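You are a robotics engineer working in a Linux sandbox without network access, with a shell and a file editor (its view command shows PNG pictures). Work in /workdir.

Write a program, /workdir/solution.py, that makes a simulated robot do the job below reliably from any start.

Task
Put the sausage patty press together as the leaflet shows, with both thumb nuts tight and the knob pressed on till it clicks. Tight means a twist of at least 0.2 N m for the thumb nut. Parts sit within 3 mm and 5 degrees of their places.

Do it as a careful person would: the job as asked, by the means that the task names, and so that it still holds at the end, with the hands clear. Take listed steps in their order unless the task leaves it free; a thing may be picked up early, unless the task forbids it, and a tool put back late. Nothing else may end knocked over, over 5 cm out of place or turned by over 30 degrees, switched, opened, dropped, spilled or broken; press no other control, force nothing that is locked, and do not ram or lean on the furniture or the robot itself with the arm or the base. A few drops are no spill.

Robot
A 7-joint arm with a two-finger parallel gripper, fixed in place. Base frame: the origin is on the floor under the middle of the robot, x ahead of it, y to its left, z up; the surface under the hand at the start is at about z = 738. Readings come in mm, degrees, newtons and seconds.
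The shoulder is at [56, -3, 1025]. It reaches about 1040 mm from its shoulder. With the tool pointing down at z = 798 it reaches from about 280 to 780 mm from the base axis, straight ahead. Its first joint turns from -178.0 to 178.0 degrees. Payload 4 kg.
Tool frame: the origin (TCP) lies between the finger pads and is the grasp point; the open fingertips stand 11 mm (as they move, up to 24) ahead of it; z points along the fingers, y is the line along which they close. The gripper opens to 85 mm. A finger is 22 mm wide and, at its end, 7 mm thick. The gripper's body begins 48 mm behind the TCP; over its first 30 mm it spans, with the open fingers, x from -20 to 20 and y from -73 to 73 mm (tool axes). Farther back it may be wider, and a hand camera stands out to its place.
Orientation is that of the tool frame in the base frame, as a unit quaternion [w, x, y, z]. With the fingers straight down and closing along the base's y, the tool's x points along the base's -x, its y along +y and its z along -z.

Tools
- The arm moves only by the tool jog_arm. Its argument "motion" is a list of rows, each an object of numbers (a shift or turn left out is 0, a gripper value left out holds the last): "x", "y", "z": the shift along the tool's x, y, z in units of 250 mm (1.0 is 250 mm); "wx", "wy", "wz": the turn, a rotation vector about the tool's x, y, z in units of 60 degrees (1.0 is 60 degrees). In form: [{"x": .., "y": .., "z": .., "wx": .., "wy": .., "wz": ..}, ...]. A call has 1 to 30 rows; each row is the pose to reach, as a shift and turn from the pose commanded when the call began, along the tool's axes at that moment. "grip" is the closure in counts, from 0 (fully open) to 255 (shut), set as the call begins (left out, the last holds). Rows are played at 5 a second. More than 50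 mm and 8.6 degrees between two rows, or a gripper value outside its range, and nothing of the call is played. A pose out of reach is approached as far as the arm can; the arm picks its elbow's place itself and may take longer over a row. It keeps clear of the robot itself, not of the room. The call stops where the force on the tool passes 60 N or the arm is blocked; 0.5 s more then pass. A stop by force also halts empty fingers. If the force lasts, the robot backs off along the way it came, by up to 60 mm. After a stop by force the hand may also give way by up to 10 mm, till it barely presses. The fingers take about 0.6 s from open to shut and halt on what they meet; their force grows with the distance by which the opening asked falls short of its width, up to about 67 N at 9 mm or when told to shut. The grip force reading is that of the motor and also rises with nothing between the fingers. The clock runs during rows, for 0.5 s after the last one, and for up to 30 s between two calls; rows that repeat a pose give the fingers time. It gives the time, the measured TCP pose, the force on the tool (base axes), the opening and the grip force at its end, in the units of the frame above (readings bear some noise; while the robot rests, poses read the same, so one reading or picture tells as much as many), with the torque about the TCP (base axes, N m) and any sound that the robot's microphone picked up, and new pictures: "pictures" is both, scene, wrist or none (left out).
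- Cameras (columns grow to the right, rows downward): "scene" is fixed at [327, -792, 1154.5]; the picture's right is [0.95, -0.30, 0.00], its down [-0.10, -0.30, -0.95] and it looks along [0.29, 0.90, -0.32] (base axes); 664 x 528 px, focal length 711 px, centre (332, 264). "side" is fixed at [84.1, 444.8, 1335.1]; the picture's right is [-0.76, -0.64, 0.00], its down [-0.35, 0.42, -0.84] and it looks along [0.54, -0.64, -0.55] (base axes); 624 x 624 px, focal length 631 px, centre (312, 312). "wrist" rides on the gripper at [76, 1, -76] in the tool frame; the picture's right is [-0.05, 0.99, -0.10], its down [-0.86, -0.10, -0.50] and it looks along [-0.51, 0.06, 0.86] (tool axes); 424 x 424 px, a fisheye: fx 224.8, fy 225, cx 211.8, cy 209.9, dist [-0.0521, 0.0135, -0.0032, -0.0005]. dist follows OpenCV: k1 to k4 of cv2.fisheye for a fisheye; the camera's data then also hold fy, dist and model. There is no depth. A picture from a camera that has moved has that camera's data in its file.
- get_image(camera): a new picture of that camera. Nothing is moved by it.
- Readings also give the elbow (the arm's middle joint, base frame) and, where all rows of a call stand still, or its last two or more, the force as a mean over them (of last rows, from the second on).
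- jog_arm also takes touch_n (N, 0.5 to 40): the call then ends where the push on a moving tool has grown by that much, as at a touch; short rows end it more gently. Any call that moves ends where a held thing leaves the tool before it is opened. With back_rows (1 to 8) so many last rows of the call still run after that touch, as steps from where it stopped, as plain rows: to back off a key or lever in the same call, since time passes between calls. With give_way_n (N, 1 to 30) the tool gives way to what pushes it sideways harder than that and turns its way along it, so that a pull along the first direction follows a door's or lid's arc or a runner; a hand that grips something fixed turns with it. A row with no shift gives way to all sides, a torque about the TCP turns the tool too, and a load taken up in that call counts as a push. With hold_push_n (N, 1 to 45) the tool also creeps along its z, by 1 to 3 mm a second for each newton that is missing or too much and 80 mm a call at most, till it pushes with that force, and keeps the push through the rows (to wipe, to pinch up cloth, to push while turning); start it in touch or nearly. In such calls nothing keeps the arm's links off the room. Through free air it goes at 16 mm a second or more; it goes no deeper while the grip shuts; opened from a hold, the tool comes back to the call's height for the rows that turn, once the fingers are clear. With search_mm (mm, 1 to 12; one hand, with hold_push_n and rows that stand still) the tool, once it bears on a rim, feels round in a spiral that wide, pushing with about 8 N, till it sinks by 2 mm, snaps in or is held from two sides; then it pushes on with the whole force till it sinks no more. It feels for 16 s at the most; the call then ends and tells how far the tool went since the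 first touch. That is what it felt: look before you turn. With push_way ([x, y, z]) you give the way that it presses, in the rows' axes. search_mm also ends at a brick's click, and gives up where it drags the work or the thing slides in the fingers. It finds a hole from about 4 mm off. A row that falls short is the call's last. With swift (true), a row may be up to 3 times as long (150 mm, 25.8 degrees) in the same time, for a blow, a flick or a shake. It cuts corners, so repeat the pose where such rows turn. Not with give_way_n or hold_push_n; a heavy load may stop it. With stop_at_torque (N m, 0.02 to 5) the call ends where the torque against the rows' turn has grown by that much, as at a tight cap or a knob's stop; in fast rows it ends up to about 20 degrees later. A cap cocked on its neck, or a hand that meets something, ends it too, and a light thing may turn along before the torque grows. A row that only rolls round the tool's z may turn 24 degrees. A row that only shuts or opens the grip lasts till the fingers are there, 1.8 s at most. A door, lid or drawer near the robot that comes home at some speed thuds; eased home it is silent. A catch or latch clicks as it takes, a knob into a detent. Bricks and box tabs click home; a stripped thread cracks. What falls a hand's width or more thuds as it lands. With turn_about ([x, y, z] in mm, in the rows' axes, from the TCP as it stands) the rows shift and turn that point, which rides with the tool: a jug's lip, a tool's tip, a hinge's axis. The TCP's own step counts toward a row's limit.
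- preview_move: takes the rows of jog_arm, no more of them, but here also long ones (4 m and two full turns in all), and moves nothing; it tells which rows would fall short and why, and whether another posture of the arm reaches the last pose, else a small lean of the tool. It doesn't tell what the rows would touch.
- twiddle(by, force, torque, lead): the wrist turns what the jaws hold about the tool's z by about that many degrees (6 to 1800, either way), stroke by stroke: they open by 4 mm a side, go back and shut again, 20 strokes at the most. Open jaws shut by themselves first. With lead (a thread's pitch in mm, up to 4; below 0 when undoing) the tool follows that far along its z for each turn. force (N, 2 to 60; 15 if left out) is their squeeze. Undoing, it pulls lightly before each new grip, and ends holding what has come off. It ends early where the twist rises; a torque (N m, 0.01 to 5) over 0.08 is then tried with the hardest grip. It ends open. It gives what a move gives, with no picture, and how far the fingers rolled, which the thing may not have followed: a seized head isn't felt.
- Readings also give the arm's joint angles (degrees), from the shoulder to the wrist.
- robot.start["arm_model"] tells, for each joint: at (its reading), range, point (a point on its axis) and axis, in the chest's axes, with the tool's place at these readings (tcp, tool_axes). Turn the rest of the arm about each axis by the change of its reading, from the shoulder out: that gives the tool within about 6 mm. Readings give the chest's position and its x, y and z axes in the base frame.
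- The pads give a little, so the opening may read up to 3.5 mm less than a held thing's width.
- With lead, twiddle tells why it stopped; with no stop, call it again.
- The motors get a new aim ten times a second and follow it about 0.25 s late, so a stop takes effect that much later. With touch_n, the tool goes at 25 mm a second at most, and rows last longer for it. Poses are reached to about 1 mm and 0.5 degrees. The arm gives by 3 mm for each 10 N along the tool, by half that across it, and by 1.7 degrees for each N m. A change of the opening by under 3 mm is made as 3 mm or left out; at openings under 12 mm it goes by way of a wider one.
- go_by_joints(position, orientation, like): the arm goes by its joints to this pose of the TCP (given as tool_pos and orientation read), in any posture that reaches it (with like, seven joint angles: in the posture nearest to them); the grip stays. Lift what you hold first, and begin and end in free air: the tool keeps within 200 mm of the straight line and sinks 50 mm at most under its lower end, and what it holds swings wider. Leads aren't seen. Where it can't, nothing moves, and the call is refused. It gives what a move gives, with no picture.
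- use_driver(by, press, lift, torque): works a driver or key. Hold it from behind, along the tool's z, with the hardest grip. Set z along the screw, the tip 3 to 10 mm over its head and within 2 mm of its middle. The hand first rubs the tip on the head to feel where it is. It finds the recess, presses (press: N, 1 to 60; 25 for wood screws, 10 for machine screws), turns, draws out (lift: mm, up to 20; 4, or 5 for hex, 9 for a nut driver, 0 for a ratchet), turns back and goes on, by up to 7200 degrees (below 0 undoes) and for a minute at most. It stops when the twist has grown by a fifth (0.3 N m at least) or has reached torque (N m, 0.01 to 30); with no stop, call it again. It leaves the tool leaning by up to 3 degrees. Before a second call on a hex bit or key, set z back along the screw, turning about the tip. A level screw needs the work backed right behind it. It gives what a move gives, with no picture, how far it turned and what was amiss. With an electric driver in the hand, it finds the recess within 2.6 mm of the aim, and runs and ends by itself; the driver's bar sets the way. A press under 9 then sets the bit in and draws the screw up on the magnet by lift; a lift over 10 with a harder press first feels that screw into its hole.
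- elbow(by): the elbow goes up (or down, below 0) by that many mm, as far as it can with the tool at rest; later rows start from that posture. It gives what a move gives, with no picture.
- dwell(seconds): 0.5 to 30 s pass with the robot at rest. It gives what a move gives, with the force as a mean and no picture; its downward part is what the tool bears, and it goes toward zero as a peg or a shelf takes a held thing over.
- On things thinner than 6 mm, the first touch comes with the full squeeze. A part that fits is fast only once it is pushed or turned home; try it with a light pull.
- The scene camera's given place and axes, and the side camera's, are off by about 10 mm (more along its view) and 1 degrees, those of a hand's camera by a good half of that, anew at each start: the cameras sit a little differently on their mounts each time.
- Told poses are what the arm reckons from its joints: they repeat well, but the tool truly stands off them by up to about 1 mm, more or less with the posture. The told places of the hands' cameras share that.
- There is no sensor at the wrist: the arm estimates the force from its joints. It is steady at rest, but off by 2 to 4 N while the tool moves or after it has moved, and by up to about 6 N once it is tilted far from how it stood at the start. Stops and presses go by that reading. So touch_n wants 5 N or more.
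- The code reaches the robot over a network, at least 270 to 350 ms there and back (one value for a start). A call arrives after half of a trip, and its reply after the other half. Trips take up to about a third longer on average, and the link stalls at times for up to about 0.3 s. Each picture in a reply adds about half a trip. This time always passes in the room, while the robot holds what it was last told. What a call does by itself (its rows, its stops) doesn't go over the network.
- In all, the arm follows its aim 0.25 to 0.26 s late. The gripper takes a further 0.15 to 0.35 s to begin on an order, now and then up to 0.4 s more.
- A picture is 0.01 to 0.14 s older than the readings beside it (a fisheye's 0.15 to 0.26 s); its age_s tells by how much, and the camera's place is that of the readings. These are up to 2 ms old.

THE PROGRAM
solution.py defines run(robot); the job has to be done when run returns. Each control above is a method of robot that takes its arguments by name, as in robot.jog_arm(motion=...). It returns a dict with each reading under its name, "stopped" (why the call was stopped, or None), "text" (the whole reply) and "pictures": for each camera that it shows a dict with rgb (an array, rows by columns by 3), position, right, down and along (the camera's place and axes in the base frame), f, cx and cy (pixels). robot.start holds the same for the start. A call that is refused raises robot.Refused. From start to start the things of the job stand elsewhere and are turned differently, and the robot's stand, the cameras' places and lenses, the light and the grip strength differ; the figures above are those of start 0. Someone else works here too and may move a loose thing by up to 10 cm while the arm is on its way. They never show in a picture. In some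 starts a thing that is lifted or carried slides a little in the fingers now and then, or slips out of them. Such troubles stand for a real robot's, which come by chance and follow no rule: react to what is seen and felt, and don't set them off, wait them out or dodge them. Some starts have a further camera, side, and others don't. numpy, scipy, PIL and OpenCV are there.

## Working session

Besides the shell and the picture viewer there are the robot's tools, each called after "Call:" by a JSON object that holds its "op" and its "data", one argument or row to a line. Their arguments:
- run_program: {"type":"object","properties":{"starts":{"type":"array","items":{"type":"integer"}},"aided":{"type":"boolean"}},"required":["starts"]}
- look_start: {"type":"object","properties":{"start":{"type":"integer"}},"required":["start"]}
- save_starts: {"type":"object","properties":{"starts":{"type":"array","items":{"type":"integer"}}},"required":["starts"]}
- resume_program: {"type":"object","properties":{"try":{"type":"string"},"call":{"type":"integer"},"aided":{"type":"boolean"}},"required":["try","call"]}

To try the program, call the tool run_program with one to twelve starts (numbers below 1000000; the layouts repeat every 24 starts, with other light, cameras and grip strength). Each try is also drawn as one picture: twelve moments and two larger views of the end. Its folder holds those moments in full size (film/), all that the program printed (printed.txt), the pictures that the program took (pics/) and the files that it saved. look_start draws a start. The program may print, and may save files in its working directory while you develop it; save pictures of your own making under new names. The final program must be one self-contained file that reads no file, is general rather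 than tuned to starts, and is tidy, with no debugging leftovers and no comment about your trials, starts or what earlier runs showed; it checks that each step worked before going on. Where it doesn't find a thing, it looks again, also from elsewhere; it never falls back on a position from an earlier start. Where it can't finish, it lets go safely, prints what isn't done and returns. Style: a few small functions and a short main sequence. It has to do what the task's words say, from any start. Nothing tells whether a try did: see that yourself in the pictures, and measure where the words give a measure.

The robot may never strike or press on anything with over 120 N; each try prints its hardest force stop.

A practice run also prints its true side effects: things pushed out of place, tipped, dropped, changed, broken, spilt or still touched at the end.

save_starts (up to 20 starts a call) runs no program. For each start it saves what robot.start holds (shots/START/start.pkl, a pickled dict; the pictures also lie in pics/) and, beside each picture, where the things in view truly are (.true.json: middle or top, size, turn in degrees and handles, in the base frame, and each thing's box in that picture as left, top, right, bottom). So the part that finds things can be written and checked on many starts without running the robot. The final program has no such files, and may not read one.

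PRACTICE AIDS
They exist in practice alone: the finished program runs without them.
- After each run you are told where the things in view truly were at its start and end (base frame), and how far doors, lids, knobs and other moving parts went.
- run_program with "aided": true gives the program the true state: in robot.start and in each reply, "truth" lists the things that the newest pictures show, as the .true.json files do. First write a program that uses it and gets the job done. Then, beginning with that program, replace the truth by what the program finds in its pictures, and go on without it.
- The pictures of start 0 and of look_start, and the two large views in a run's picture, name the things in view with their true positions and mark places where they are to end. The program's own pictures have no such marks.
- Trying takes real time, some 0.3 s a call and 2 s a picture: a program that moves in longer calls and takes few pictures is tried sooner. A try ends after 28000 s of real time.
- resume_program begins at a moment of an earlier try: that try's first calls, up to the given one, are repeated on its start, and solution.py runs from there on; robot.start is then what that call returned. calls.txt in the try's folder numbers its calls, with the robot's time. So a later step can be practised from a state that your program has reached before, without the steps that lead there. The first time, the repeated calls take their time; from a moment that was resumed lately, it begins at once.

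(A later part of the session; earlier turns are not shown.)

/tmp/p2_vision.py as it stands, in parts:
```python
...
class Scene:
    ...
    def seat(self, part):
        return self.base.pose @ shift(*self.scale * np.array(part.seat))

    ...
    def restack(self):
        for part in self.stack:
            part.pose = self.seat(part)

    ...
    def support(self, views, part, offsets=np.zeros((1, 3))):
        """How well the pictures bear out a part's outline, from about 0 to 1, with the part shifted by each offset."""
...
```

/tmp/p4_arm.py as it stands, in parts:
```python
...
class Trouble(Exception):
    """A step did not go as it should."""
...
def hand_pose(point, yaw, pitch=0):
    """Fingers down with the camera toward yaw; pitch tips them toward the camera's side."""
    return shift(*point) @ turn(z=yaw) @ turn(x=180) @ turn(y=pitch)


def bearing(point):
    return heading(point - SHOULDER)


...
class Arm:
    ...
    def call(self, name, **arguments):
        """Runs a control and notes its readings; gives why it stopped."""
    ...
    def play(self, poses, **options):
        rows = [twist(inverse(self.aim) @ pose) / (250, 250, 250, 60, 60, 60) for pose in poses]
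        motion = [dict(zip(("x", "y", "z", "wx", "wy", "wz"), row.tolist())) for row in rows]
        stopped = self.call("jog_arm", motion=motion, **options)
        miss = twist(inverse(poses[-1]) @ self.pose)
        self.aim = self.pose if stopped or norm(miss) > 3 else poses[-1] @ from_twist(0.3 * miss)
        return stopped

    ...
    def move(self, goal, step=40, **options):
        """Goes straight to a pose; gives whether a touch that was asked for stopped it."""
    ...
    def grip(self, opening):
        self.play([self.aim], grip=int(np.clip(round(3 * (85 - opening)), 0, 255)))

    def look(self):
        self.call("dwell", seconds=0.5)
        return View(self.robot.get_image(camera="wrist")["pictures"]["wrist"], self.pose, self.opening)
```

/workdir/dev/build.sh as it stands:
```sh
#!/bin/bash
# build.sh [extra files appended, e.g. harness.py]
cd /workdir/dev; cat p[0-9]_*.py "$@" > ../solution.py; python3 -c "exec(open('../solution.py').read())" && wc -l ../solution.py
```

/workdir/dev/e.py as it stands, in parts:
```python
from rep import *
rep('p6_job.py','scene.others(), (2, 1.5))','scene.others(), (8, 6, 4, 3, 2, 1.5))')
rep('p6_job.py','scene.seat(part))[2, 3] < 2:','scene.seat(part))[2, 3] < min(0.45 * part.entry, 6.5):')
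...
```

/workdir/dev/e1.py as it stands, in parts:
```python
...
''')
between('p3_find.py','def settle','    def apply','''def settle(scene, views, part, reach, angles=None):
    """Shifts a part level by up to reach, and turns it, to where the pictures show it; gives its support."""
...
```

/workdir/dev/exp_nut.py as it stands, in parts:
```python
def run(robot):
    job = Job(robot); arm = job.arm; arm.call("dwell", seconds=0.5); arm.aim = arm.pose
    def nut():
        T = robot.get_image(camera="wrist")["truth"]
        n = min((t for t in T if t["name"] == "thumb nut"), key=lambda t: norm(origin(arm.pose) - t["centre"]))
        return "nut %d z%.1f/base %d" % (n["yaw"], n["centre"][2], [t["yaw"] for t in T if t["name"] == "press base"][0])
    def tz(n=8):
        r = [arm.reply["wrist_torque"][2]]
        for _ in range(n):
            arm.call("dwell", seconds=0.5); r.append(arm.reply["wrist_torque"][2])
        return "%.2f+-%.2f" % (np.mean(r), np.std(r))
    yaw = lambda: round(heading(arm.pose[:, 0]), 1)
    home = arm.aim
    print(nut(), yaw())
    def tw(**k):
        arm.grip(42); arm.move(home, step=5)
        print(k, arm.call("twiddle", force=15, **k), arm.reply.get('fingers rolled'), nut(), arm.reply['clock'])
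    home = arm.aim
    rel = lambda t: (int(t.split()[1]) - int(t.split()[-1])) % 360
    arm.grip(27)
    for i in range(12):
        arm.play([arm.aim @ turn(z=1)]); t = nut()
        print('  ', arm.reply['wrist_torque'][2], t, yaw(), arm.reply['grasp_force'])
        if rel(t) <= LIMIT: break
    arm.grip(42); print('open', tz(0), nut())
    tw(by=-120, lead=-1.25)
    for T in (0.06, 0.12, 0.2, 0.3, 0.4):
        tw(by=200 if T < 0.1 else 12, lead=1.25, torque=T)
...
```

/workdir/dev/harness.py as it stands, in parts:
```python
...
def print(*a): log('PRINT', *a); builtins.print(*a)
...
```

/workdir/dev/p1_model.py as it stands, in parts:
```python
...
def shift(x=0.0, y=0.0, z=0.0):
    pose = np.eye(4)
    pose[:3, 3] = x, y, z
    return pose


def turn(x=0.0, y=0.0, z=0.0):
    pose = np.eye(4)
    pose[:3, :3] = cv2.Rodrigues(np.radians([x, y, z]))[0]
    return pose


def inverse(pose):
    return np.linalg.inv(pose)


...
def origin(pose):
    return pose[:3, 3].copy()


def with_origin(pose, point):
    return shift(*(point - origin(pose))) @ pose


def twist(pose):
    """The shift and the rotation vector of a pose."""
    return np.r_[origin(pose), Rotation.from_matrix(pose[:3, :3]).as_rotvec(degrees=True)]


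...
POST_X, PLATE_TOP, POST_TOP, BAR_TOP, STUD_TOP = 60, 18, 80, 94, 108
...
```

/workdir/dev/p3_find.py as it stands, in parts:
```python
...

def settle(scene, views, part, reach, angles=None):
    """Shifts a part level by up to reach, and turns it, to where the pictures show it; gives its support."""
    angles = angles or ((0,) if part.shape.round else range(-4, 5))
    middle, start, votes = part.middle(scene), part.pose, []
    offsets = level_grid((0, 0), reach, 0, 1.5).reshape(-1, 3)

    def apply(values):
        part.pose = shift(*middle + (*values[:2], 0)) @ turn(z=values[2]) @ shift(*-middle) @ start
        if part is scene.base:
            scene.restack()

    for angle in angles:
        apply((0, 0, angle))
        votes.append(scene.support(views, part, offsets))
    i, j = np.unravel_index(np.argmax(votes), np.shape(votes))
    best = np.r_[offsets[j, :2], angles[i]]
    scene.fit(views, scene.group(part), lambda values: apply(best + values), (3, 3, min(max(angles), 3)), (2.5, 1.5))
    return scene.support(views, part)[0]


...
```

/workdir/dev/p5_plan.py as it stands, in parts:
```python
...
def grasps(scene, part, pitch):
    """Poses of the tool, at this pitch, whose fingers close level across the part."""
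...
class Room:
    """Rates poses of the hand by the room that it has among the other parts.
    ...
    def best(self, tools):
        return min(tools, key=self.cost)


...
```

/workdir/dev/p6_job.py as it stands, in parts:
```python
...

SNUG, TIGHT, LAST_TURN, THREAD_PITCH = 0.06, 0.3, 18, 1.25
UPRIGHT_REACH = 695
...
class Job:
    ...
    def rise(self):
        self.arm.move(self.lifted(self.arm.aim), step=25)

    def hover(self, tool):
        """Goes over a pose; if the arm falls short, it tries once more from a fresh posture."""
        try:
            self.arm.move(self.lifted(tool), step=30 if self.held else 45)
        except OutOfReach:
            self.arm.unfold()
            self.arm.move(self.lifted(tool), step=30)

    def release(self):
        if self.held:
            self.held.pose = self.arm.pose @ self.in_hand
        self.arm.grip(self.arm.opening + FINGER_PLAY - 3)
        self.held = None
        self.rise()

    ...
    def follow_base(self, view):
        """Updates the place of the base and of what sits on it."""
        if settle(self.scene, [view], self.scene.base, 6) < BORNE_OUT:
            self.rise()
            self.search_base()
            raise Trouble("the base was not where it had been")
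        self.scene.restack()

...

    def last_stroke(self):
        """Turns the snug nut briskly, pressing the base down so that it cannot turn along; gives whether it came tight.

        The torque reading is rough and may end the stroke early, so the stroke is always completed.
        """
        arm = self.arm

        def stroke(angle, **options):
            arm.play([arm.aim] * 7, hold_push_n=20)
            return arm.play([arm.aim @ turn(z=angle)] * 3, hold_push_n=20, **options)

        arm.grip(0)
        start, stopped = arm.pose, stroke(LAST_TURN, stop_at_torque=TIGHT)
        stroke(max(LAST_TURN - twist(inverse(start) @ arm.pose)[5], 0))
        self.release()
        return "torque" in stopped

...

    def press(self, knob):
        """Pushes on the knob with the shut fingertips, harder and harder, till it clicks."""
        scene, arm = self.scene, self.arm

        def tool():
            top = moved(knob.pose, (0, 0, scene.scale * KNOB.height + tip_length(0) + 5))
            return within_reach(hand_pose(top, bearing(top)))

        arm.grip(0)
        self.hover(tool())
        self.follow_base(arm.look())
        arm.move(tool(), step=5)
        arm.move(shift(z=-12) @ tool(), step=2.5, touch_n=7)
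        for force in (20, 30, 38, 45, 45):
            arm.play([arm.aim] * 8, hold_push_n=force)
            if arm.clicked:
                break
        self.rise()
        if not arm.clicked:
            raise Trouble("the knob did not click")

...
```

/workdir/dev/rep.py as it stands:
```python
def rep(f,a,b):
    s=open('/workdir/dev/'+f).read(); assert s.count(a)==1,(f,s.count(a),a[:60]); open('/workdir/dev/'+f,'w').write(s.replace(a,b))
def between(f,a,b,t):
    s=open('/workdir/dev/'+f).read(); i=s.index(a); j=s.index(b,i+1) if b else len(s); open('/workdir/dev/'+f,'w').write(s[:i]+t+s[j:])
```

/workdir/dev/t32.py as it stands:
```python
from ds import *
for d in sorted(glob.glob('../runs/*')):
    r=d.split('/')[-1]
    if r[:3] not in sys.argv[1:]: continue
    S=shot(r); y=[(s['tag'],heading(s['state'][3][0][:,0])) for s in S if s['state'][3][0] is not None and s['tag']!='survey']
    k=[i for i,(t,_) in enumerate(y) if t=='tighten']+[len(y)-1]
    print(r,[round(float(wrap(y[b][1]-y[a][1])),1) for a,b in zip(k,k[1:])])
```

```bash
cd /workdir/dev && python3 - <<'E'
from rep import *
rep('p6_job.py','SNUG, TIGHT, LAST_TURN, THREAD_PITCH = 0.06, 0.3, 18, 1.25','SNUG, TIGHT, LAST_TURN, THREAD_PITCH = 0.06, 0.22, 16, 1.25')
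between('p6_job.py','    def last_stroke','    def press','''    def straddle(self, tool):
        self.arm.grip(42)
        if self.arm.move(tool, step=5, touch_n=8):
            raise Trouble("the hand did not get down to the nut")

    def screw(self, tool, angle, torque):
        """Turns the nut at this pose of the tool by up to that angle; gives whether it met that torque."""
        self.straddle(tool)
        stopped = self.arm.call("twiddle", by=angle, force=15, torque=torque, lead=THREAD_PITCH)
        if self.arm.opening < 20:
            raise Trouble("the nut is not between the fingers")
        return "twist" in stopped

    def last_stroke(self, tool):
        """Turns the snug nut on, pressing the base to the table; gives whether the nut then holds the full torque."""
        arm = self.arm
        self.straddle(shift(z=-2) @ tool)
        arm.grip(0)
        arm.play([arm.aim] * 7 + [arm.aim @ turn(z=k + 1) for k in range(LAST_TURN)], hold_push_n=20)
        tool = with_origin(tool, origin(arm.pose) + (0, 0, 1.5))
        self.release()
        return self.screw(tool, 12, TIGHT)

    def base_swing(self, nut):
        """Finds how far the base has swung round this nut."""
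        scene, before = self.scene, self.scene.base.pose
        self.rise()
        settle(scene, [self.arm.look()], scene.base, 8, range(-180, 180, 2), nut)
        return abs(twist(inverse(before) @ scene.base.pose)[5])

    def tighten(self, nut):
        """Runs a nut down and turns it tight: till it holds the torque, or takes the whole press round with it."""
        scene = self.scene
        hold = inverse(nut.pose) @ shift(z=-4.5) @ Room(scene, nut, 45).best(grasps(scene, nut, 0))
        self.hover(nut.pose @ hold)
        self.follow_base(self.arm.look())
        if not any(self.screw(nut.pose @ hold, 720, SNUG) for _ in range(6)):
            raise Trouble(f"the {nut.name} does not run down")
        holds, swing = self.last_stroke(nut.pose @ hold), self.base_swing(nut)
        if not holds and swing < 5:
            raise Trouble(f"the {nut.name} did not come tight")
        nut.seat = (*nut.seat[:2], BAR_TOP)
        scene.restack()

''')
rep('p3_find.py','''def settle(scene, views, part, reach, angles=None):
    """Shifts a part level by up to reach, and turns it, to where the pictures show it; gives its support."""
    angles = angles or ((0,) if part.shape.round else range(-4, 5))
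    middle, start, votes = part.middle(scene), part.pose, []''','''def settle(scene, views, part, reach, angles=None, pivot=None):
    """Shifts a part level by up to reach, and turns it, to where the pictures show it; gives its support."""
    angles = angles or ((0,) if part.shape.round else range(-4, 5))
    middle, start, votes = (pivot or part).middle(scene), part.pose, []''')
E
./build.sh harness.py
```

```text
1206 ../solution.py
```

Call:
{"op": "run_program", "data": {
  "starts": [1031,1032,1042,1043,1044,1045,1046,1047,1048,1049,1050,1051]
}}

```text
start 1031: the program ran to its end; ended at 1459 s after 534 calls; force stops 0; side effects: none; picture: runs/036_start1031/film.png
truly, at the start (base frame, mm): press base middle [523.0, 157.0, 801.0], turned 59.0 degrees; grooved disc middle [483.0, 24.0, 755.0], turned -108.0 degrees; patty ring middle [673.0, 284.0, 766.0], turned 1.0 degrees; plunger middle [472.0, 329.0, 801.0], turned 66.0 degrees; cross bar middle [736.0, 110.0, 756.0], turned 71.0 degrees; thumb nut middle [546.0, 376.0, 757.0], turned 113.0 degrees; thumb nut middle [544.0, -25.0, 757.0], turned 42.0 degrees; press knob middle [663.0, -48.0, 766.0], turned -87.0 degrees; sausage patty middle [615.0, -137.0, 760.0], turned -149.0 degrees; sausage patty middle [691.0, -129.0, 760.0], turned -79.0 degrees; small sheet pan middle [695.0, -167.0, 753.0], turned -84.0 degrees; biscuit bottom middle [623.0, -215.0, 760.0], turned -174.0 degrees; sausage patty middle [768.0, -120.0, 760.0], turned -9.0 degrees; biscuit bottom middle [700.0, -206.0, 760.0], turned -104.0 degrees; biscuit bottom middle [776.0, -198.0, 760.0], turned -34.0 degrees
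truly, at the end (base frame, mm): press base middle [529.0, 155.0, 801.0], turned 45.0 degrees; grooved disc middle [529.0, 155.0, 772.0], turned -153.0 degrees; patty ring middle [529.0, 155.0, 784.0], turned -15.0 degrees; plunger middle [529.0, 156.0, 831.0], turned 35.0 degrees; cross bar middle [529.0, 156.0, 833.0], turned 45.0 degrees; thumb nut middle [570.0, 196.0, 847.0], turned -60.0 degrees; thumb nut middle [488.0, 114.0, 847.0], turned 152.0 degrees; press knob middle [529.0, 156.0, 888.0], turned 172.0 degrees; sausage patty middle [615.0, -137.0, 760.0], turned -149.0 degrees; sausage patty middle [691.0, -129.0, 760.0], turned -79.0 degrees
Trying again: the first thumb nut has slid in the fingers.
Trying again: the first thumb nut has slid in the fingers.
Trying again: the held thing left the tool.
Trying again: the held thing left the tool.
Trying again: the held thing left the tool.
Trying again: the knob has slid in the fingers.
The press is put together: both nuts are tight and the knob has clicked.

start 1032: the program ran to its end; ended at 1014 s after 339 calls; force stops 0; side effects: none; picture: runs/036_start1032/film.png
truly, at the start (base frame, mm): press base middle [533.0, 10.0, 790.0], turned -160.0 degrees; grooved disc middle [713.0, 87.0, 745.0], turned 108.0 degrees; patty ring middle [731.0, -54.0, 755.0], turned -10.0 degrees; plunger middle [526.0, 171.0, 790.0], turned 13.0 degrees; cross bar middle [695.0, -231.0, 745.0], turned 3.0 degrees; thumb nut middle [431.0, -124.0, 746.0], turned -105.0 degrees; thumb nut middle [565.0, -123.0, 746.0], turned -166.0 degrees; press knob middle [632.0, -111.0, 755.0], turned -117.0 degrees; sausage patty middle [579.0, -387.0, 748.0], turned -137.0 degrees; biscuit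 bottom middle [602.0, -460.0, 749.0], turned -162.0 degrees; sausage patty middle [651.0, -364.0, 748.0], turned -67.0 degrees; small sheet pan middle [663.0, -400.0, 742.0], turned -72.0 degrees
truly, at the end (base frame, mm): press base middle [543.0, 7.0, 790.0], turned 170.0 degrees; grooved disc middle [543.0, 7.0, 762.0], turned 173.0 degrees; patty ring middle [543.0, 8.0, 773.0], turned 9.0 degrees; plunger middle [543.0, 8.0, 819.0], turned -30.0 degrees; cross bar middle [543.0, 7.0, 821.0], turned -10.0 degrees; thumb nut middle [599.0, -3.0, 836.0], turned -164.0 degrees; thumb nut middle [486.0, 17.0, 836.0], turned 135.0 degrees; press knob middle [543.0, 8.0, 876.0], turned -83.0 degrees
Trying again: the held thing left the tool.
Trying again: the held thing left the tool.
The press is put together: both nuts are tight and the knob has clicked.

start 1042: the program ran to its end; ended at 1460 s after 517 calls; force stops 0; side effects: none; picture: runs/036_start1042/film.png
truly, at the start (base frame, mm): press base middle [654.0, 353.0, 786.0], turned 170.0 degrees; grooved disc middle [532.0, 559.0, 741.0], turned 75.0 degrees; patty ring middle [455.0, 286.0, 752.0], turned -69.0 degrees; plunger middle [409.0, 521.0, 786.0], turned 78.0 degrees; cross bar middle [671.0, 527.0, 741.0], turned 104.0 degrees; thumb nut middle [716.0, 198.0, 742.0], turned -159.0 degrees; thumb nut middle [572.0, 104.0, 742.0], turned -82.0 degrees; press knob middle [640.0, 179.0, 751.0], turned 16.0 degrees; sausage patty middle [558.0, -1.0, 745.0], turned -131.0 degrees; sausage patty middle [633.0, 33.0, 745.0], turned -61.0 degrees; biscuit bottom middle [589.0, -69.0, 745.0], turned -156.0 degrees; small sheet pan middle [648.0, -1.0, 738.0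], turned -66.0 degrees; sausage patty middle [707.0, 67.0, 745.0], turned 9.0 degrees; biscuit bottom middle [664.0, -35.0, 745.0], turned -86.0 degrees; biscuit bottom middle [738.0, -1.0, 745.0], turned -16.0 degrees
truly, at the end (base frame, mm): press base middle [623.0, 341.0, 786.0], turned 164.0 degrees; grooved disc middle [624.0, 341.0, 758.0], turned 29.0 degrees; patty ring middle [624.0, 342.0, 769.0], turned -85.0 degrees; plunger middle [624.0, 342.0, 815.0], turned 33.0 degrees; cross bar middle [623.0, 342.0, 817.0], turned 164.0 degrees; thumb nut middle [678.0, 326.0, 831.0], turned -98.0 degrees; thumb nut middle [569.0, 356.0, 831.0], turned -62.0 degrees; press knob middle [624.0, 342.0, 871.0], turned 30.0 degrees; leaflet middle [880.0, 369.0, 866.0], turned -84.0 degrees; sausage patty middle [707.0, 67.0, 745.0], turned 9.0 degrees; sausage patty middle [633.0, 33.0, 745.0], turned -61.0 degrees; sausage patty middle [558.0, -1.0, 745.0], turned -131.0 degrees; small sheet pan middle [648.0, -1.0, 738.0], turned -66.0 degrees; biscuit bottom middle [738.0, -1.0, 745.0], turned -16.0 degrees; biscuit bottom middle [664.0, -35.0, 745.0], turned -86.0 degrees
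Trying again: the held thing left the tool.
Trying again: the held thing left the tool.
Trying again: the held thing left the tool.
The press is put together: both nuts are tight and the knob has clicked.

start 1043: the program ran to its end; ended at 885 s after 307 calls; force stops 0; side effects: none; picture: runs/036_start1043/film.png
truly, at the start (base frame, mm): press base middle [452.0, 352.0, 794.0], turned -22.0 degrees; grooved disc middle [624.0, 333.0, 750.0], turned 13.0 degrees; patty ring middle [712.0, 209.0, 760.0], turned 155.0 degrees; plunger middle [733.0, 481.0, 794.0], turned 120.0 degrees; cross bar middle [717.0, 45.0, 750.0], turned 128.0 degrees; thumb nut middle [635.0, 461.0, 751.0], turned -115.0 degrees; thumb nut middle [496.0, -32.0, 751.0], turned -71.0 degrees; press knob middle [564.0, 236.0, 760.0], turned -19.0 degrees
truly, at the end (base frame, mm): press base middle [455.0, 360.0, 794.0], turned -51.0 degrees; grooved disc middle [456.0, 360.0, 766.0], turned -23.0 degrees; patty ring middle [456.0, 360.0, 777.0], turned 150.0 degrees; plunger middle [456.0, 361.0, 822.0], turned 115.0 degrees; cross bar middle [456.0, 360.0, 824.0], turned 129.0 degrees; thumb nut middle [420.0, 403.0, 838.0], turned -149.0 degrees; thumb nut middle [490.0, 317.0, 838.0], turned 177.0 degrees; press knob middle [456.0, 361.0, 877.0], turned 20.0 degrees
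The press is put together: both nuts are tight and the knob has clicked.

start 1044: the program ran to its end; ended at 1093 s after 373 calls; force stops 0; side effects: none; picture: runs/036_start1044/film.png
truly, at the start (base frame, mm): press base middle [560.0, -13.0, 791.0], turned -172.0 degrees; grooved disc middle [640.0, 110.0, 745.0], turned -113.0 degrees; patty ring middle [712.0, 162.0, 756.0], turned 79.0 degrees; plunger middle [501.0, 132.0, 791.0], turned 2.0 degrees; cross bar middle [712.0, -23.0, 745.0], turned -72.0 degrees; thumb nut middle [626.0, 375.0, 746.0], turned 155.0 degrees; thumb nut middle [564.0, 224.0, 746.0], turned 148.0 degrees; press knob middle [691.0, 240.0, 756.0], turned -48.0 degrees; sausage patty middle [588.0, -198.0, 748.0], turned -156.0 degrees; sausage patty middle [665.0, -200.0, 748.0], turned -86.0 degrees; biscuit bottom middle [586.0, -272.0, 750.0], turned 179.0 degrees; small sheet pan middle [664.0, -236.0, 742.0], turned -91.0 degrees; biscuit bottom middle [663.0, -273.0, 750.0], turned -111.0 degrees; sausage patty middle [742.0, -201.0, 748.0], turned -16.0 degrees; biscuit bottom middle [741.0, -275.0, 750.0], turned -41.0 degrees; freezer tray middle [538.0, -469.0, 745.0], turned -119.0 degrees
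truly, at the end (base frame, mm): press base middle [560.0, -13.0, 791.0], turned -172.0 degrees; grooved disc middle [560.0, -12.0, 762.0], turned 180.0 degrees; patty ring middle [560.0, -13.0, 774.0], turned 58.0 degrees; plunger middle [561.0, -13.0, 821.0], turned -19.0 degrees; cross bar middle [560.0, -13.0, 823.0], turned 8.0 degrees; thumb nut middle [502.0, -21.0, 838.0], turned 34.0 degrees; thumb nut middle [618.0, -4.0, 838.0], turned -60.0 degrees; press knob middle [561.0, -13.0, 879.0], turned -70.0 degrees; sausage patty middle [588.0, -198.0, 748.0], turned -156.0 degrees; sausage patty middle [665.0, -200.0, 748.0], turned -86.0 degrees; biscuit bottom middle [586.0, -272.0, 750.0], turned 179.0 degrees; small sheet pan middle [664.0, -236.0, 742.0], turned -91.0 degrees; biscuit bottom middle [663.0, -273.0, 750.0], turned -111.0 degrees; sausage patty middle [742.0, -201.0, 748.0], turned -16.0 degrees
Trying again: the held thing left the tool.
Trying again: the held thing left the tool.
The press is put together: both nuts are tight and the knob has clicked.

start 1045: the program ran to its end; ended at 1003 s after 342 calls; force stops 0; side effects: none; picture: runs/036_start1045/film.png
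truly, at the start (base frame, mm): press base middle [490.0, -12.0, 784.0], turned -53.0 degrees; grooved disc middle [552.0, 193.0, 738.0], turned -45.0 degrees; patty ring middle [752.0, -15.0, 749.0], turned -87.0 degrees; plunger middle [583.0, 331.0, 784.0], turned -142.0 degrees; cross bar middle [674.0, 94.0, 739.0], turned -168.0 degrees; thumb nut middle [696.0, 308.0, 740.0], turned -61.0 degrees; thumb nut middle [635.0, 225.0, 740.0], turned 62.0 degrees; press knob middle [749.0, 247.0, 749.0], turned -7.0 degrees; sausage patty middle [543.0, -200.0, 743.0], turned -135.0 degrees; biscuit bottom middle [569.0, -272.0, 743.0], turned -160.0 degrees; sausage patty middle [620.0, -173.0, 743.0], turned -65.0 degrees; biscuit bottom middle [645.0, -244.0, 743.0], turned -90.0 degrees; small sheet pan middle [633.0, -209.0, 736.0], turned -70.0 degrees; sausage patty middle [696.0, -146.0, 743.0], turned 5.0 degrees; freezer tray middle [565.0, -466.0, 739.0], turned -43.0 degrees; biscuit bottom middle [722.0, -217.0, 743.0], turned -20.0 degrees
truly, at the end (base frame, mm): press base middle [506.0, -10.0, 784.0], turned -69.0 degrees; grooved disc middle [507.0, -10.0, 756.0], turned -85.0 degrees; patty ring middle [507.0, -10.0, 767.0], turned -111.0 degrees; plunger middle [507.0, -10.0, 815.0], turned 148.0 degrees; cross bar middle [507.0, -10.0, 816.0], turned 111.0 degrees; thumb nut middle [527.0, -64.0, 831.0], turned -178.0 degrees; thumb nut middle [486.0, 45.0, 831.0], turned -2.0 degrees; press knob middle [507.0, -10.0, 872.0], turned -17.0 degrees; sausage patty middle [543.0, -200.0, 743.0], turned -135.0 degrees; sausage patty middle [620.0, -173.0, 743.0], turned -65.0 degrees; small sheet pan middle [633.0, -209.0, 736.0], turned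 -70.0 degrees; biscuit bottom middle [569.0, -272.0, 743.0], turned -160.0 degrees; sausage patty middle [696.0, -146.0, 743.0], turned 5.0 degrees; biscuit bottom middle [645.0, -244.0, 743.0], turned -90.0 degrees; biscuit bottom middle [722.0, -217.0, 743.0], turned -20.0 degrees
Trying again: the second thumb nut has slid in the fingers.
The press is put together: both nuts are tight and the knob has clicked.

start 1046: the program ran to its end; ended at 997 s after 322 calls; force stops 0; side effects: none; picture: runs/036_start1046/film.png
truly, at the start (base frame, mm): press base middle [691.0, 215.0, 798.0], turned -8.0 degrees; grooved disc middle [750.0, 80.0, 751.0], turned -87.0 degrees; patty ring middle [496.0, -59.0, 762.0], turned -93.0 degrees; plunger middle [576.0, 347.0, 798.0], turned -154.0 degrees; cross bar middle [465.0, 106.0, 751.0], turned 61.0 degrees; thumb nut middle [607.0, 432.0, 752.0], turned 174.0 degrees; thumb nut middle [566.0, 188.0, 752.0], turned 95.0 degrees; press knob middle [684.0, 434.0, 762.0], turned 34.0 degrees
truly, at the end (base frame, mm): press base middle [672.0, 212.0, 798.0], turned -11.0 degrees; grooved disc middle [673.0, 212.0, 769.0], turned 158.0 degrees; patty ring middle [673.0, 212.0, 780.0], turned -78.0 degrees; plunger middle [674.0, 212.0, 829.0], turned -166.0 degrees; cross bar middle [673.0, 212.0, 831.0], turned -10.0 degrees; thumb nut middle [731.0, 200.0, 846.0], turned -105.0 degrees; thumb nut middle [613.0, 223.0, 846.0], turned -153.0 degrees; press knob middle [674.0, 212.0, 889.0], turned 8.0 degrees; leaflet middle [909.0, 272.0, 872.0], turned -82.0 degrees; sausage patty middle [702.0, -51.0, 755.0], turned -67.0 degrees; sausage patty middle [626.0, -76.0, 755.0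], turned -137.0 degrees; sausage patty middle [777.0, -26.0, 755.0], turned 3.0 degrees; small sheet pan middle [714.0, -88.0, 748.0], turned -72.0 degrees; biscuit bottom middle [726.0, -125.0, 755.0], turned -92.0 degrees; biscuit bottom middle [651.0, -149.0, 755.0], turned -162.0 degrees; biscuit bottom middle [802.0, -100.0, 755.0], turned -22.0 degrees
Trying again: the grooved disc is not between the fingers.
Trying again: the held thing left the tool.
The press is put together: both nuts are tight and the knob has clicked.

start 1047: the program ran to its end; ended at 1087 s after 354 calls; force stops 0; side effects: none; picture: runs/036_start1047/film.png
truly, at the start (base frame, mm): press base middle [546.0, 141.0, 792.0], turned 159.0 degrees; grooved disc middle [455.0, 350.0, 748.0], turned 89.0 degrees; patty ring middle [604.0, 366.0, 758.0], turned -83.0 degrees; plunger middle [465.0, 492.0, 792.0], turned -109.0 degrees; cross bar middle [712.0, 309.0, 748.0], turned -91.0 degrees; thumb nut middle [630.0, 458.0, 749.0], turned 79.0 degrees; thumb nut middle [380.0, 30.0, 749.0], turned -54.0 degrees; press knob middle [711.0, 116.0, 758.0], turned 11.0 degrees
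truly, at the end (base frame, mm): press base middle [545.0, 141.0, 792.0], turned 158.0 degrees; grooved disc middle [546.0, 141.0, 765.0], turned 68.0 degrees; patty ring middle [546.0, 141.0, 775.0], turned -115.0 degrees; plunger middle [547.0, 142.0, 822.0], turned -145.0 degrees; cross bar middle [546.0, 141.0, 824.0], turned 158.0 degrees; thumb nut middle [598.0, 120.0, 838.0], turned -94.0 degrees; thumb nut middle [492.0, 162.0, 838.0], turned 119.0 degrees; press knob middle [547.0, 142.0, 878.0], turned -76.0 degrees; sausage patty middle [571.0, -50.0, 752.0], turned -147.0 degrees; sausage patty middle [650.0, -39.0, 752.0], turned -77.0 degrees; biscuit bottom middle [582.0, -129.0, 753.0], turned -172.0 degrees; small sheet pan middle [655.0, -78.0, 745.0], turned -82.0 degrees; sausage patty middle [729.0, -28.0, 752.0], turned -7.0 degrees; biscuit bottom middle [661.0, -118.0, 753.0], turned -102.0 degrees; biscuit bottom middle [740.0, -107.0, 753.0], turned -32.0 degrees
Trying again: the patty ring has slid in the fingers.
The press is put together: both nuts are tight and the knob has clicked.

start 1048: the program ran to its end; ended at 862 s after 275 calls; force stops 0; side effects: none; picture: runs/036_start1048/film.png
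truly, at the start (base frame, mm): press base middle [638.0, -178.0, 795.0], turned -86.0 degrees; grooved disc middle [592.0, -409.0, 751.0], turned -76.0 degrees; patty ring middle [738.0, -2.0, 762.0], turned 138.0 degrees; plunger middle [735.0, -153.0, 795.0], turned -70.0 degrees; cross bar middle [759.0, -300.0, 751.0], turned 119.0 degrees; thumb nut middle [530.0, -110.0, 752.0], turned 72.0 degrees; thumb nut middle [480.0, -431.0, 752.0], turned -25.0 degrees; press knob middle [576.0, -327.0, 761.0], turned -161.0 degrees
truly, at the end (base frame, mm): press base middle [638.0, -178.0, 795.0], turned -86.0 degrees; grooved disc middle [639.0, -178.0, 768.0], turned 152.0 degrees; patty ring middle [639.0, -179.0, 779.0], turned 128.0 degrees; plunger middle [640.0, -179.0, 825.0], turned -65.0 degrees; cross bar middle [639.0, -179.0, 827.0], turned 94.0 degrees; thumb nut middle [634.0, -122.0, 841.0], turned 45.0 degrees; thumb nut middle [643.0, -234.0, 841.0], turned 165.0 degrees; press knob middle [640.0, -179.0, 881.0], turned -172.0 degrees; leaflet middle [944.0, -187.0, 876.0], turned -87.0 degrees; sausage patty middle [612.0, -503.0, 755.0], turned -153.0 degrees
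The press is put together: both nuts are tight and the knob has clicked.

start 1049: the program ran to its end; ended at 996 s after 315 calls; force stops 0; side effects: none; picture: runs/036_start1049/film.png
truly, at the start (base frame, mm): press base middle [636.0, 249.0, 783.0], turned -99.0 degrees; grooved disc middle [819.0, 85.0, 739.0], turned 72.0 degrees; patty ring middle [472.0, 79.0, 750.0], turned 99.0 degrees; plunger middle [768.0, 282.0, 783.0], turned 13.0 degrees; cross bar middle [639.0, 84.0, 740.0], turned 0.0 degrees; thumb nut middle [738.0, 201.0, 741.0], turned 94.0 degrees; thumb nut middle [544.0, 266.0, 741.0], turned -90.0 degrees; press knob middle [450.0, 298.0, 750.0], turned -62.0 degrees; biscuit bottom middle [595.0, -133.0, 744.0], turned 171.0 degrees; sausage patty middle [607.0, -60.0, 744.0], turned -164.0 degrees; biscuit bottom middle [673.0, -145.0, 744.0], turned -119.0 degrees; sausage patty middle [685.0, -72.0, 744.0], turned -94.0 degrees; small sheet pan middle [679.0, -109.0, 737.0], turned -99.0 degrees; biscuit bottom middle [750.0, -158.0, 744.0], turned -49.0 degrees; sausage patty middle [762.0, -85.0, 744.0], turned -24.0 degrees
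truly, at the end (base frame, mm): press base middle [637.0, 249.0, 783.0], turned -98.0 degrees; grooved disc middle [638.0, 250.0, 756.0], turned 24.0 degrees; patty ring middle [638.0, 250.0, 767.0], turned 118.0 degrees; plunger middle [638.0, 250.0, 812.0], turned 4.0 degrees; cross bar middle [638.0, 250.0, 814.0], turned 82.0 degrees; thumb nut middle [629.0, 195.0, 828.0], turned 33.0 degrees; thumb nut middle [645.0, 304.0, 828.0], turned 58.0 degrees; press knob middle [638.0, 250.0, 867.0], turned 19.0 degrees; sausage patty middle [607.0, -60.0, 744.0], turned -164.0 degrees; sausage patty middle [685.0, -72.0, 744.0], turned -94.0 degrees; leaflet middle [966.0, 218.0, 857.0], turned -90.0 degrees; biscuit bottom middle [595.0, -133.0, 744.0], turned 171.0 degrees; small sheet pan middle [679.0, -109.0, 737.0], turned -99.0 degrees
Trying again: the held thing left the tool.
The press is put together: both nuts are tight and the knob has clicked.

start 1050: the program ran to its end; ended at 867 s after 275 calls; force stops 0; side effects: none; picture: runs/036_start1050/film.png
truly, at the start (base frame, mm): press base middle [603.0, 271.0, 800.0], turned -104.0 degrees; grooved disc middle [659.0, 400.0, 754.0], turned 120.0 degrees; patty ring middle [490.0, 365.0, 765.0], turned 179.0 degrees; plunger middle [723.0, 541.0, 800.0], turned -4.0 degrees; cross bar middle [715.0, 191.0, 755.0], turned -77.0 degrees; thumb nut middle [591.0, 405.0, 756.0], turned -5.0 degrees; thumb nut middle [504.0, 90.0, 756.0], turned -171.0 degrees; press knob middle [470.0, 189.0, 765.0], turned 47.0 degrees; sausage patty middle [586.0, 10.0, 759.0], turned -172.0 degrees; biscuit bottom middle [564.0, -61.0, 759.0], turned 163.0 degrees; sausage patty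 middle [660.0, -13.0, 759.0], turned -102.0 degrees; small sheet pan middle [649.0, -48.0, 752.0], turned -107.0 degrees; biscuit bottom middle [638.0, -84.0, 759.0], turned -127.0 degrees
truly, at the end (base frame, mm): press base middle [611.0, 277.0, 800.0], turned -132.0 degrees; grooved disc middle [611.0, 277.0, 772.0], turned 77.0 degrees; patty ring middle [612.0, 278.0, 783.0], turned -133.0 degrees; plunger middle [612.0, 278.0, 830.0], turned -76.0 degrees; cross bar middle [612.0, 278.0, 832.0], turned -132.0 degrees; thumb nut middle [650.0, 320.0, 847.0], turned 81.0 degrees; thumb nut middle [572.0, 234.0, 847.0], turned -98.0 degrees; press knob middle [612.0, 278.0, 888.0], turned 20.0 degrees; sausage patty middle [586.0, 10.0, 759.0], turned -172.0 degrees; sausage patty middle [660.0, -13.0, 759.0], turned -102.0 degrees; leaflet middle [895.0, 253.0, 873.0], turned -86.0 degrees; biscuit bottom middle [564.0, -61.0, 759.0], turned 163.0 degrees; small sheet pan middle [649.0, -48.0, 752.0], turned -107.0 degrees; sausage patty middle [734.0, -36.0, 759.0], turned -32.0 degrees; biscuit bottom middle [638.0, -84.0, 759.0], turned -127.0 degrees
The press is put together: both nuts are tight and the knob has clicked.

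start 1051: the program ran to its end; ended at 1402 s after 486 calls; force stops 0; side effects: none; picture: runs/036_start1051/film.png
truly, at the start (base frame, mm): press base middle [561.0, 145.0, 802.0], turned 131.0 degrees; grooved disc middle [520.0, 276.0, 755.0], turned 24.0 degrees; patty ring middle [692.0, 156.0, 766.0], turned -173.0 degrees; plunger middle [628.0, 305.0, 802.0], turned -74.0 degrees; cross bar middle [759.0, 269.0, 755.0], turned 141.0 degrees; thumb nut middle [757.0, 48.0, 756.0], turned -96.0 degrees; thumb nut middle [739.0, 88.0, 756.0], turned -176.0 degrees; press knob middle [783.0, -27.0, 766.0], turned -49.0 degrees
truly, at the end (base frame, mm): press base middle [561.0, 145.0, 802.0], turned 131.0 degrees; grooved disc middle [561.0, 145.0, 773.0], turned 65.0 degrees; patty ring middle [561.0, 145.0, 784.0], turned 152.0 degrees; plunger middle [562.0, 145.0, 832.0], turned -79.0 degrees; cross bar middle [562.0, 145.0, 834.0], turned 131.0 degrees; thumb nut middle [522.0, 190.0, 849.0], turned -18.0 degrees; thumb nut middle [599.0, 100.0, 849.0], turned 12.0 degrees; press knob middle [562.0, 145.0, 891.0], turned 7.0 degrees
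Trying again: the held thing left the tool.
Trying again: the held thing left the tool.
Trying again: the held thing left the tool.
The press is put together: both nuts are tight and the knob has clicked.
```

```bash
cd /workdir/dev; python3 t32.py 036; for d in ../runs/036*; do echo -n "$(basename $d) "; grep -E "twiddle.*'by': 12|hold_push_n': 20" $d/log.txt | sed -E "s/.*twiddle.*\] (None|the twist).* ([0-9.]+) *$/\1 \2 |/; s/.*jog_arm.*F (\[[^]]*\]) T (\[[^]]*\]) gap 2.*/\1/; /jog_arm/d" | tr '\n' ' '; grep -A8 '> last_stroke' $d/log.txt | grep 'settle base' | sed -E 's/.*->([0-9.]+).*rot ([0-9.]+).*/s\1 r\2/' | tr '\n' ' '; echo; done
```

```text
036_start1031 [0.0, -10.1, 0.1, -4.5]
036_start1032 [0.1, -17.3, -0.1, -13.1]
036_start1042 [0.0, 0.0, 0.2, -0.2]
036_start1043 [-0.0, -15.4, -0.2, -12.6]
036_start1044 [0.0, 0.0, -0.1, 0.0]
036_start1045 [0.4, -13.0, -0.0, -3.0]
036_start1046 [0.1, -0.2, 0.1, 0.1]
036_start1047 [-0.6, -0.1, 0.0, -0.2]
036_start1048 [0.0, -0.3, 0.1, 0.1]
036_start1049 [0.1, -0.5, 0.2, -0.1]
036_start1050 [0.2, -15.7, 0.1, -13.1]
036_start1051 [-0.3, -0.2, 0.0, -0.2]
036_start1031 [-7.1, -4.2, 21.3] None 12.0 | [-5.6, -4.1, 19.2]    #441 twiddle t 1261 {'by': 12, 'force': 15, 'torque': 0.22, 'lead': 1.25} [569.4, 195.7, 868.7] F [-1.3, -2.4, -1.6] T [0.28, -0.08, -0.06] gap 42.0 j [-3.9 58.8 -8.2] the twist at the wrist rose to the torque asked for    s0.66 r10.0 s0.62 r4.6 
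036_start1032 [-1.1, 2.6, 20.3] None 12.0 | [-4.1, -0.9, 20.6] None 12.0 | s0.65 r17.2 s0.61 r12.6 
036_start1042 [-3.2, -3.4, 18.9] the twist 1.0 | [-5.6, -4.7, 19.6] the twist 1.0 | s0.64 r2.0 s0.70 r0.2 
036_start1043 [-5.4, -1.7, 18.4] None 12.0 | [-2.9, -3.2, 18.2] None 12.0 | s0.64 r15.2 s0.69 r12.7 
036_start1044 [-5.0, 2.6, 20.6]    #234 twiddle t 630 {'by': 12, 'force': 15, 'torque': 0.22, 'lead': 1.25} [501.9, -21.2, 861.1] F [1.0, 1.5, 0.7] T [-0.09, 0.25, 0.12] gap 43.7 j [ 2.5 46.7  4.4] the twist at the wrist rose to the torque asked for    [-5.8, 3.0, 21.7]    #319 twiddle t 984 {'by': 12, 'force': 15, 'torque': 0.22, 'lead': 1.25} [617.8, -3.9, 860.6] F [1.0, 0.8, 0.8] T [-0.11, 0.11, 0.18] gap 43.7 j [-0.6 59.2 -0.4] the twist at the wrist rose to the torque asked for    s0.68 r0.0 s0.63 r0.1 
036_start1045 [-7.7, -7.6, 16.9] None 12.0 | [-4.3, -9.0, 20.6] the twist 1.0 | s0.68 r13.0 s0.65 r3.0 
036_start1046 [-9.2, -2.1, 20.7]    #217 twiddle t 608 {'by': 12, 'force': 15, 'torque': 0.22, 'lead': 1.25} [730.5, 200.6, 866.9] F [-1.1, -1.7, 1.6] T [0.29, -0.3, 0.01] gap 44.6 j [-0.7 86.7 -1.8] the twist at the wrist rose to the torque asked for    [-9.8, -4.2, 21.7]    #266 twiddle t 890 {'by': 12, 'force': 15, 'torque': 0.22, 'lead': 1.25} [613.0, 222.6, 867.4] F [-2.1, 1.6, 2.1] T [-0.1, -0.44, 0.08] gap 43.9 j [ -3.2  65.5 -10.5] the twist at the wrist rose to the torque asked for    s0.64 r0.4 s0.70 r0.1 
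036_start1047 [-9.8, -3.2, 21.4] the twist 1.0 | [-5.4, -1.7, 21.1] the twist 1.0 | s0.64 r1.0 s0.68 r0.3 
036_start1048 [-8.0, 2.7, 19.9]    #171 twiddle t 490 {'by': 12, 'force': 15, 'torque': 0.22, 'lead': 1.25} [641.9, -234.1, 861.4] F [-0.5, -0.5, 1.0] T [0.08, -0.02, -0.03] gap 42.0 j [  7.7  69.6 -19.3] the twist at the wrist rose to the torque asked for    [-6.7, 3.9, 20.3]    #220 twiddle t 757 {'by': 12, 'force': 15, 'torque': 0.22, 'lead': 1.25} [634.4, -121.7, 858.8] F [-0.6, -0.2, 1.5] T [0.16, -0.24, 0.01] gap 42.0 j [ 2.2 63.  -1.3] the twist at the wrist rose to the torque asked for    s0.62 r0.0 s0.62 r1.3 
036_start1049 [-2.3, -5.6, 19.9] the twist 1.0 | [-1.3, -2.0, 20.6]    #260 twiddle t 884 {'by': 12, 'force': 15, 'torque': 0.22, 'lead': 1.25} [647.0, 305.6, 846.0] F [2.2, 0.4, 0.3] T [-0.05, 0.28, -0.09] gap 40.8 j [-7.6 73.4 11. ] the twist at the wrist rose to the torque asked for    s0.64 r0.0 s0.58 r0.6 
036_start1050 [-1.2, -0.1, 21.6] None 12.0 | [-0.7, 0.0, 17.9] the twist 1.0 | s0.67 r15.8 s0.66 r13.4 
036_start1051 [-6.3, -1.6, 21.1]    #381 twiddle t 977 {'by': 12, 'force': 15, 'torque': 0.22, 'lead': 1.25} [599.7, 100.1, 871.1] F [0.0, 0.3, -0.8] T [-0.09, 0.09, -0.05] gap 43.6 j [  1.1  60.1 -15. ] the twist at the wrist rose to the torque asked for    [-5.3, -2.5, 19.8]    #433 twiddle t 1295 {'by': 12, 'force': 15, 'torque': 0.22, 'lead': 1.25} [522.9, 189.7, 869.5] F [1.4, -1.2, 2.2] T [0.06, 0.29, -0.03] gap 43.6 j [-7.7 53.8  2.8] the twist at the wrist rose to the torque asked for    s0.69 r0.1 s0.67 r0.0 
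```

```bash
cd /workdir/dev && python3 - <<'E'
s=open('exp_nut.py').read()
i=s.index('    rel = lambda')
s=s[:i]+'''    home = hand_pose(origin(arm.pose) - (0, 0, 1), bearing(origin(arm.pose)))
    def stroke(push, rows):
        global home
        arm.grip(42); arm.move(hand_pose(np.r_[origin(arm.pose)[:2], Z], bearing(origin(arm.pose))), step=5); arm.grip(0)
        arm.play([arm.aim] * 8 + [arm.aim @ turn(z=a) for a in rows], hold_push_n=push); z = arm.pose[2, 3] - Z
        arm.grip(42); print(push, len(rows), nut(), round(z, 1))
    Z = home[2, 3]
    stroke(15, [-10, -20, -30, -40])
    print(arm.call("twiddle", by=200, force=15, lead=1.25, torque=0.06), nut())
    stroke(20, range(1, 17)); stroke(20, [16, 16]); stroke(35, [16, 16]); stroke(35, range(1, 9))
'''
open('exp_nut.py','w').write(s)
E
./build.sh exp_nut.py; grep "'by': 12" ../runs/036_start10{43,50}/log.txt | cut -c1-60
```

```text
1172 ../solution.py
../runs/036_start1043/log.txt:   #203 twiddle t 543 {'by': 1
../runs/036_start1043/log.txt:   #252 twiddle t 779 {'by': 1
../runs/036_start1050/log.txt:   #171 twiddle t 471 {'by': 1
../runs/036_start1050/log.txt:   #220 twiddle t 761 {'by': 1
```

Call:
{"op": "resume_program", "data": {
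  "try": "runs/036_start1043",
  "call": 203,
  "aided": true
}}

```text
start 1043: the program crashed; ended at 600 s after 28 calls; force stops 0; side effects: the hand isn't clear of press base; picture: runs/037_start1043/film.png
truly, at the start (base frame, mm): press base middle [452.0, 352.0, 794.0], turned -22.0 degrees; grooved disc middle [624.0, 333.0, 750.0], turned 13.0 degrees; patty ring middle [712.0, 209.0, 760.0], turned 155.0 degrees; plunger middle [733.0, 481.0, 794.0], turned 120.0 degrees; cross bar middle [717.0, 45.0, 750.0], turned 128.0 degrees; thumb nut middle [635.0, 461.0, 751.0], turned -115.0 degrees; thumb nut middle [496.0, -32.0, 751.0], turned -71.0 degrees; press knob middle [564.0, 236.0, 760.0], turned -19.0 degrees
truly, at the end (base frame, mm): press base middle [564.0, 307.0, 794.0], turned 138.0 degrees; grooved disc middle [564.0, 307.0, 766.0], turned 165.0 degrees; patty ring middle [564.0, 307.0, 777.0], turned -21.0 degrees; plunger middle [563.0, 307.0, 822.0], turned -56.0 degrees; cross bar middle [563.0, 308.0, 824.0], turned -41.0 degrees; thumb nut middle [635.0, 461.0, 751.0], turned -115.0 degrees; thumb nut middle [523.0, 345.0, 838.0], turned 4.0 degrees; press knob middle [559.0, 231.0, 761.0], turned -14.0 degrees; leaflet middle [913.0, 272.0, 868.0], turned -85.0 degrees
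nut -170 z838.0/base -38 3.1
15 4 nut -131 z838.0/base -2 0.6
 nut 31 z838.0/base 164
20 16 nut 16 z838.0/base 150 -0.1
20 2 nut 5 z838.0/base 139 -2.0
Traceback (most recent call last):
  File "solution.py", line 1172, in run
    stroke(20, range(1, 17)); stroke(20, [16, 16]); stroke(35, [16, 16]); stroke(35, range(1, 9))
                                                    ~~~~~~^^^^^^^^^^^^^^
  File "solution.py", line 1166, in stroke
    arm.grip(42); arm.move(hand_pose(np.r_[origin(arm.pose)[:2], Z], bearing(origin(arm.pose))), step=5); arm.grip(0)
                  ~~~~~~~~^^^^^^^^^^^^^^^^^^^^^^^^^^^^^^^^^^^^^^^^^^^^^^^^^^^^^^^^^^^^^^^^^^^^^^^^^^^^^^
  File "solution.py", line 657, in move
    raise Trouble(stopped.split(";")[0].split(": ")[-1])
<run_path>.Trouble: the held thing left the tool
```

Call:
{"op": "resume_program", "data": {
  "try": "runs/036_start1050",
  "call": 171,
  "aided": true
}}

```text
start 1050: the program crashed; ended at 538 s after 35 calls; force stops 0; side effects: the hand isn't clear of press base; picture: runs/038_start1050/film.png
truly, at the start (base frame, mm): press base middle [603.0, 271.0, 800.0], turned -104.0 degrees; grooved disc middle [659.0, 400.0, 754.0], turned 120.0 degrees; patty ring middle [490.0, 365.0, 765.0], turned 179.0 degrees; plunger middle [723.0, 541.0, 800.0], turned -4.0 degrees; cross bar middle [715.0, 191.0, 755.0], turned -77.0 degrees; thumb nut middle [591.0, 405.0, 756.0], turned -5.0 degrees; thumb nut middle [504.0, 90.0, 756.0], turned -171.0 degrees; press knob middle [470.0, 189.0, 765.0], turned 47.0 degrees; sausage patty middle [586.0, 10.0, 759.0], turned -172.0 degrees; biscuit bottom middle [564.0, -61.0, 759.0], turned 163.0 degrees; sausage patty middle [660.0, -13.0,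 759.0], turned -102.0 degrees; small sheet pan middle [649.0, -48.0, 752.0], turned -107.0 degrees; biscuit bottom middle [638.0, -84.0, 759.0], turned -127.0 degrees
truly, at the end (base frame, mm): press base middle [636.0, 271.0, 800.0], turned -129.0 degrees; grooved disc middle [636.0, 271.0, 772.0], turned 81.0 degrees; patty ring middle [636.0, 271.0, 783.0], turned -129.0 degrees; plunger middle [636.0, 271.0, 830.0], turned -73.0 degrees; cross bar middle [636.0, 272.0, 832.0], turned -128.0 degrees; thumb nut middle [591.0, 405.0, 756.0], turned -5.0 degrees; thumb nut middle [600.0, 225.0, 847.0], turned -95.0 degrees; press knob middle [470.0, 189.0, 765.0], turned 47.0 degrees; sausage patty middle [586.0, 10.0, 759.0], turned -172.0 degrees; sausage patty middle [660.0, -13.0, 759.0], turned -102.0 degrees; leaflet middle [895.0, 253.0, 873.0], turned -86.0 degrees; small sheet pan middle [649.0, -48.0, 752.0], turned -107.0 degrees; biscuit bottom middle [564.0, -61.0, 759.0], turned 163.0 degrees; sausage patty middle [734.0, -36.0, 759.0], turned -32.0 degrees; biscuit bottom middle [638.0, -84.0, 759.0], turned -127.0 degrees; biscuit bottom middle [712.0, -106.0, 759.0], turned -57.0 degrees
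nut -85 z847.0/base -119 18.4
15 4 nut -45 z847.0/base -90 0.1
the twist at the wrist rose to the torque asked for nut -46 z847.0/base -90
20 16 nut -63 z847.0/base -97 -0.1
20 2 nut -78 z847.0/base -113 -2.2
35 2 nut -95 z847.0/base -128 -1.7
Traceback (most recent call last):
  File "solution.py", line 1172, in run
    stroke(20, range(1, 17)); stroke(20, [16, 16]); stroke(35, [16, 16]); stroke(35, range(1, 9))
                                                                          ~~~~~~^^^^^^^^^^^^^^^^^
  File "solution.py", line 1166, in stroke
    arm.grip(42); arm.move(hand_pose(np.r_[origin(arm.pose)[:2], Z], bearing(origin(arm.pose))), step=5); arm.grip(0)
                  ~~~~~~~~^^^^^^^^^^^^^^^^^^^^^^^^^^^^^^^^^^^^^^^^^^^^^^^^^^^^^^^^^^^^^^^^^^^^^^^^^^^^^^
  File "solution.py", line 657, in move
    raise Trouble(stopped.split(";")[0].split(": ")[-1])
<run_path>.Trouble: the held thing left the tool
```

```bash
cd /workdir/dev; python3 - <<'E'
s=open('exp_nut.py').read()
i=s.index('    home = hand_pose(origin')
s=s[:i]+'''    def F():
        arm.call("dwell", seconds=0.5); return np.round(arm.reply['mean force'], 1).tolist(), np.round(origin(arm.pose - home), 1).tolist(), arm.reply['wrist_torque']
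    def raw(*rows, **k):
        arm.call("jog_arm", motion=[dict(y=y / 250, z=z / 250, wz=a / 60) for y, z, a in rows], **k)
    def drag():
        for dz in (5, 5):
            raw((0, dz / 2, 0), (0, dz, 0)); print('down', *F())
            for dy in (6, -12, 6):
                raw(*[(dy * k / 6, 0, 0) for k in range(1, 7)]); print('  drag', dy, *F())
    print(tz(2)); raw((0, 0, 0), grip=110); print(tz(2)); raw((0, 0, 0), grip=129); print(tz(2))
    raw((0, 0, 0), grip=255); print(*F(), nut()); drag(); raw((0, -5, 0), (0, -10, 0)); print(*F()); raw((0, -3, 0)); print('lift', *F()); raw((0, 3, 0))
    print(arm.call("twiddle", by=1800, force=15, lead=1.25, torque=0.06), nut())
    arm.grip(42); arm.move(shift(z=-2) @ home); raw((0, 0, 0), grip=255); drag()
    for i in range(10):
        raw((0, 0, 1), (0, 0, 2)); print(tz(14), nut(), F()[0])
    raw((0, -5, 0), (0, -10, 0)); raw((0, 0, 0), grip=129); print(tz(1))
'''
open('exp_nut.py','w').write(s)
E
./build.sh exp_nut.py; grep "twiddle" ../runs/036_start1050/log.txt | head -4 | cut -c1-40
```

```text
1178 ../solution.py
  #155 twiddle t 333 {'by': 720, 'force'
  #158 twiddle t 390 {'by': 720, 'force'
  #161 twiddle t 443 {'by': 720, 'force'
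   #171 twiddle t 471 {'by': 12, 'force'
```

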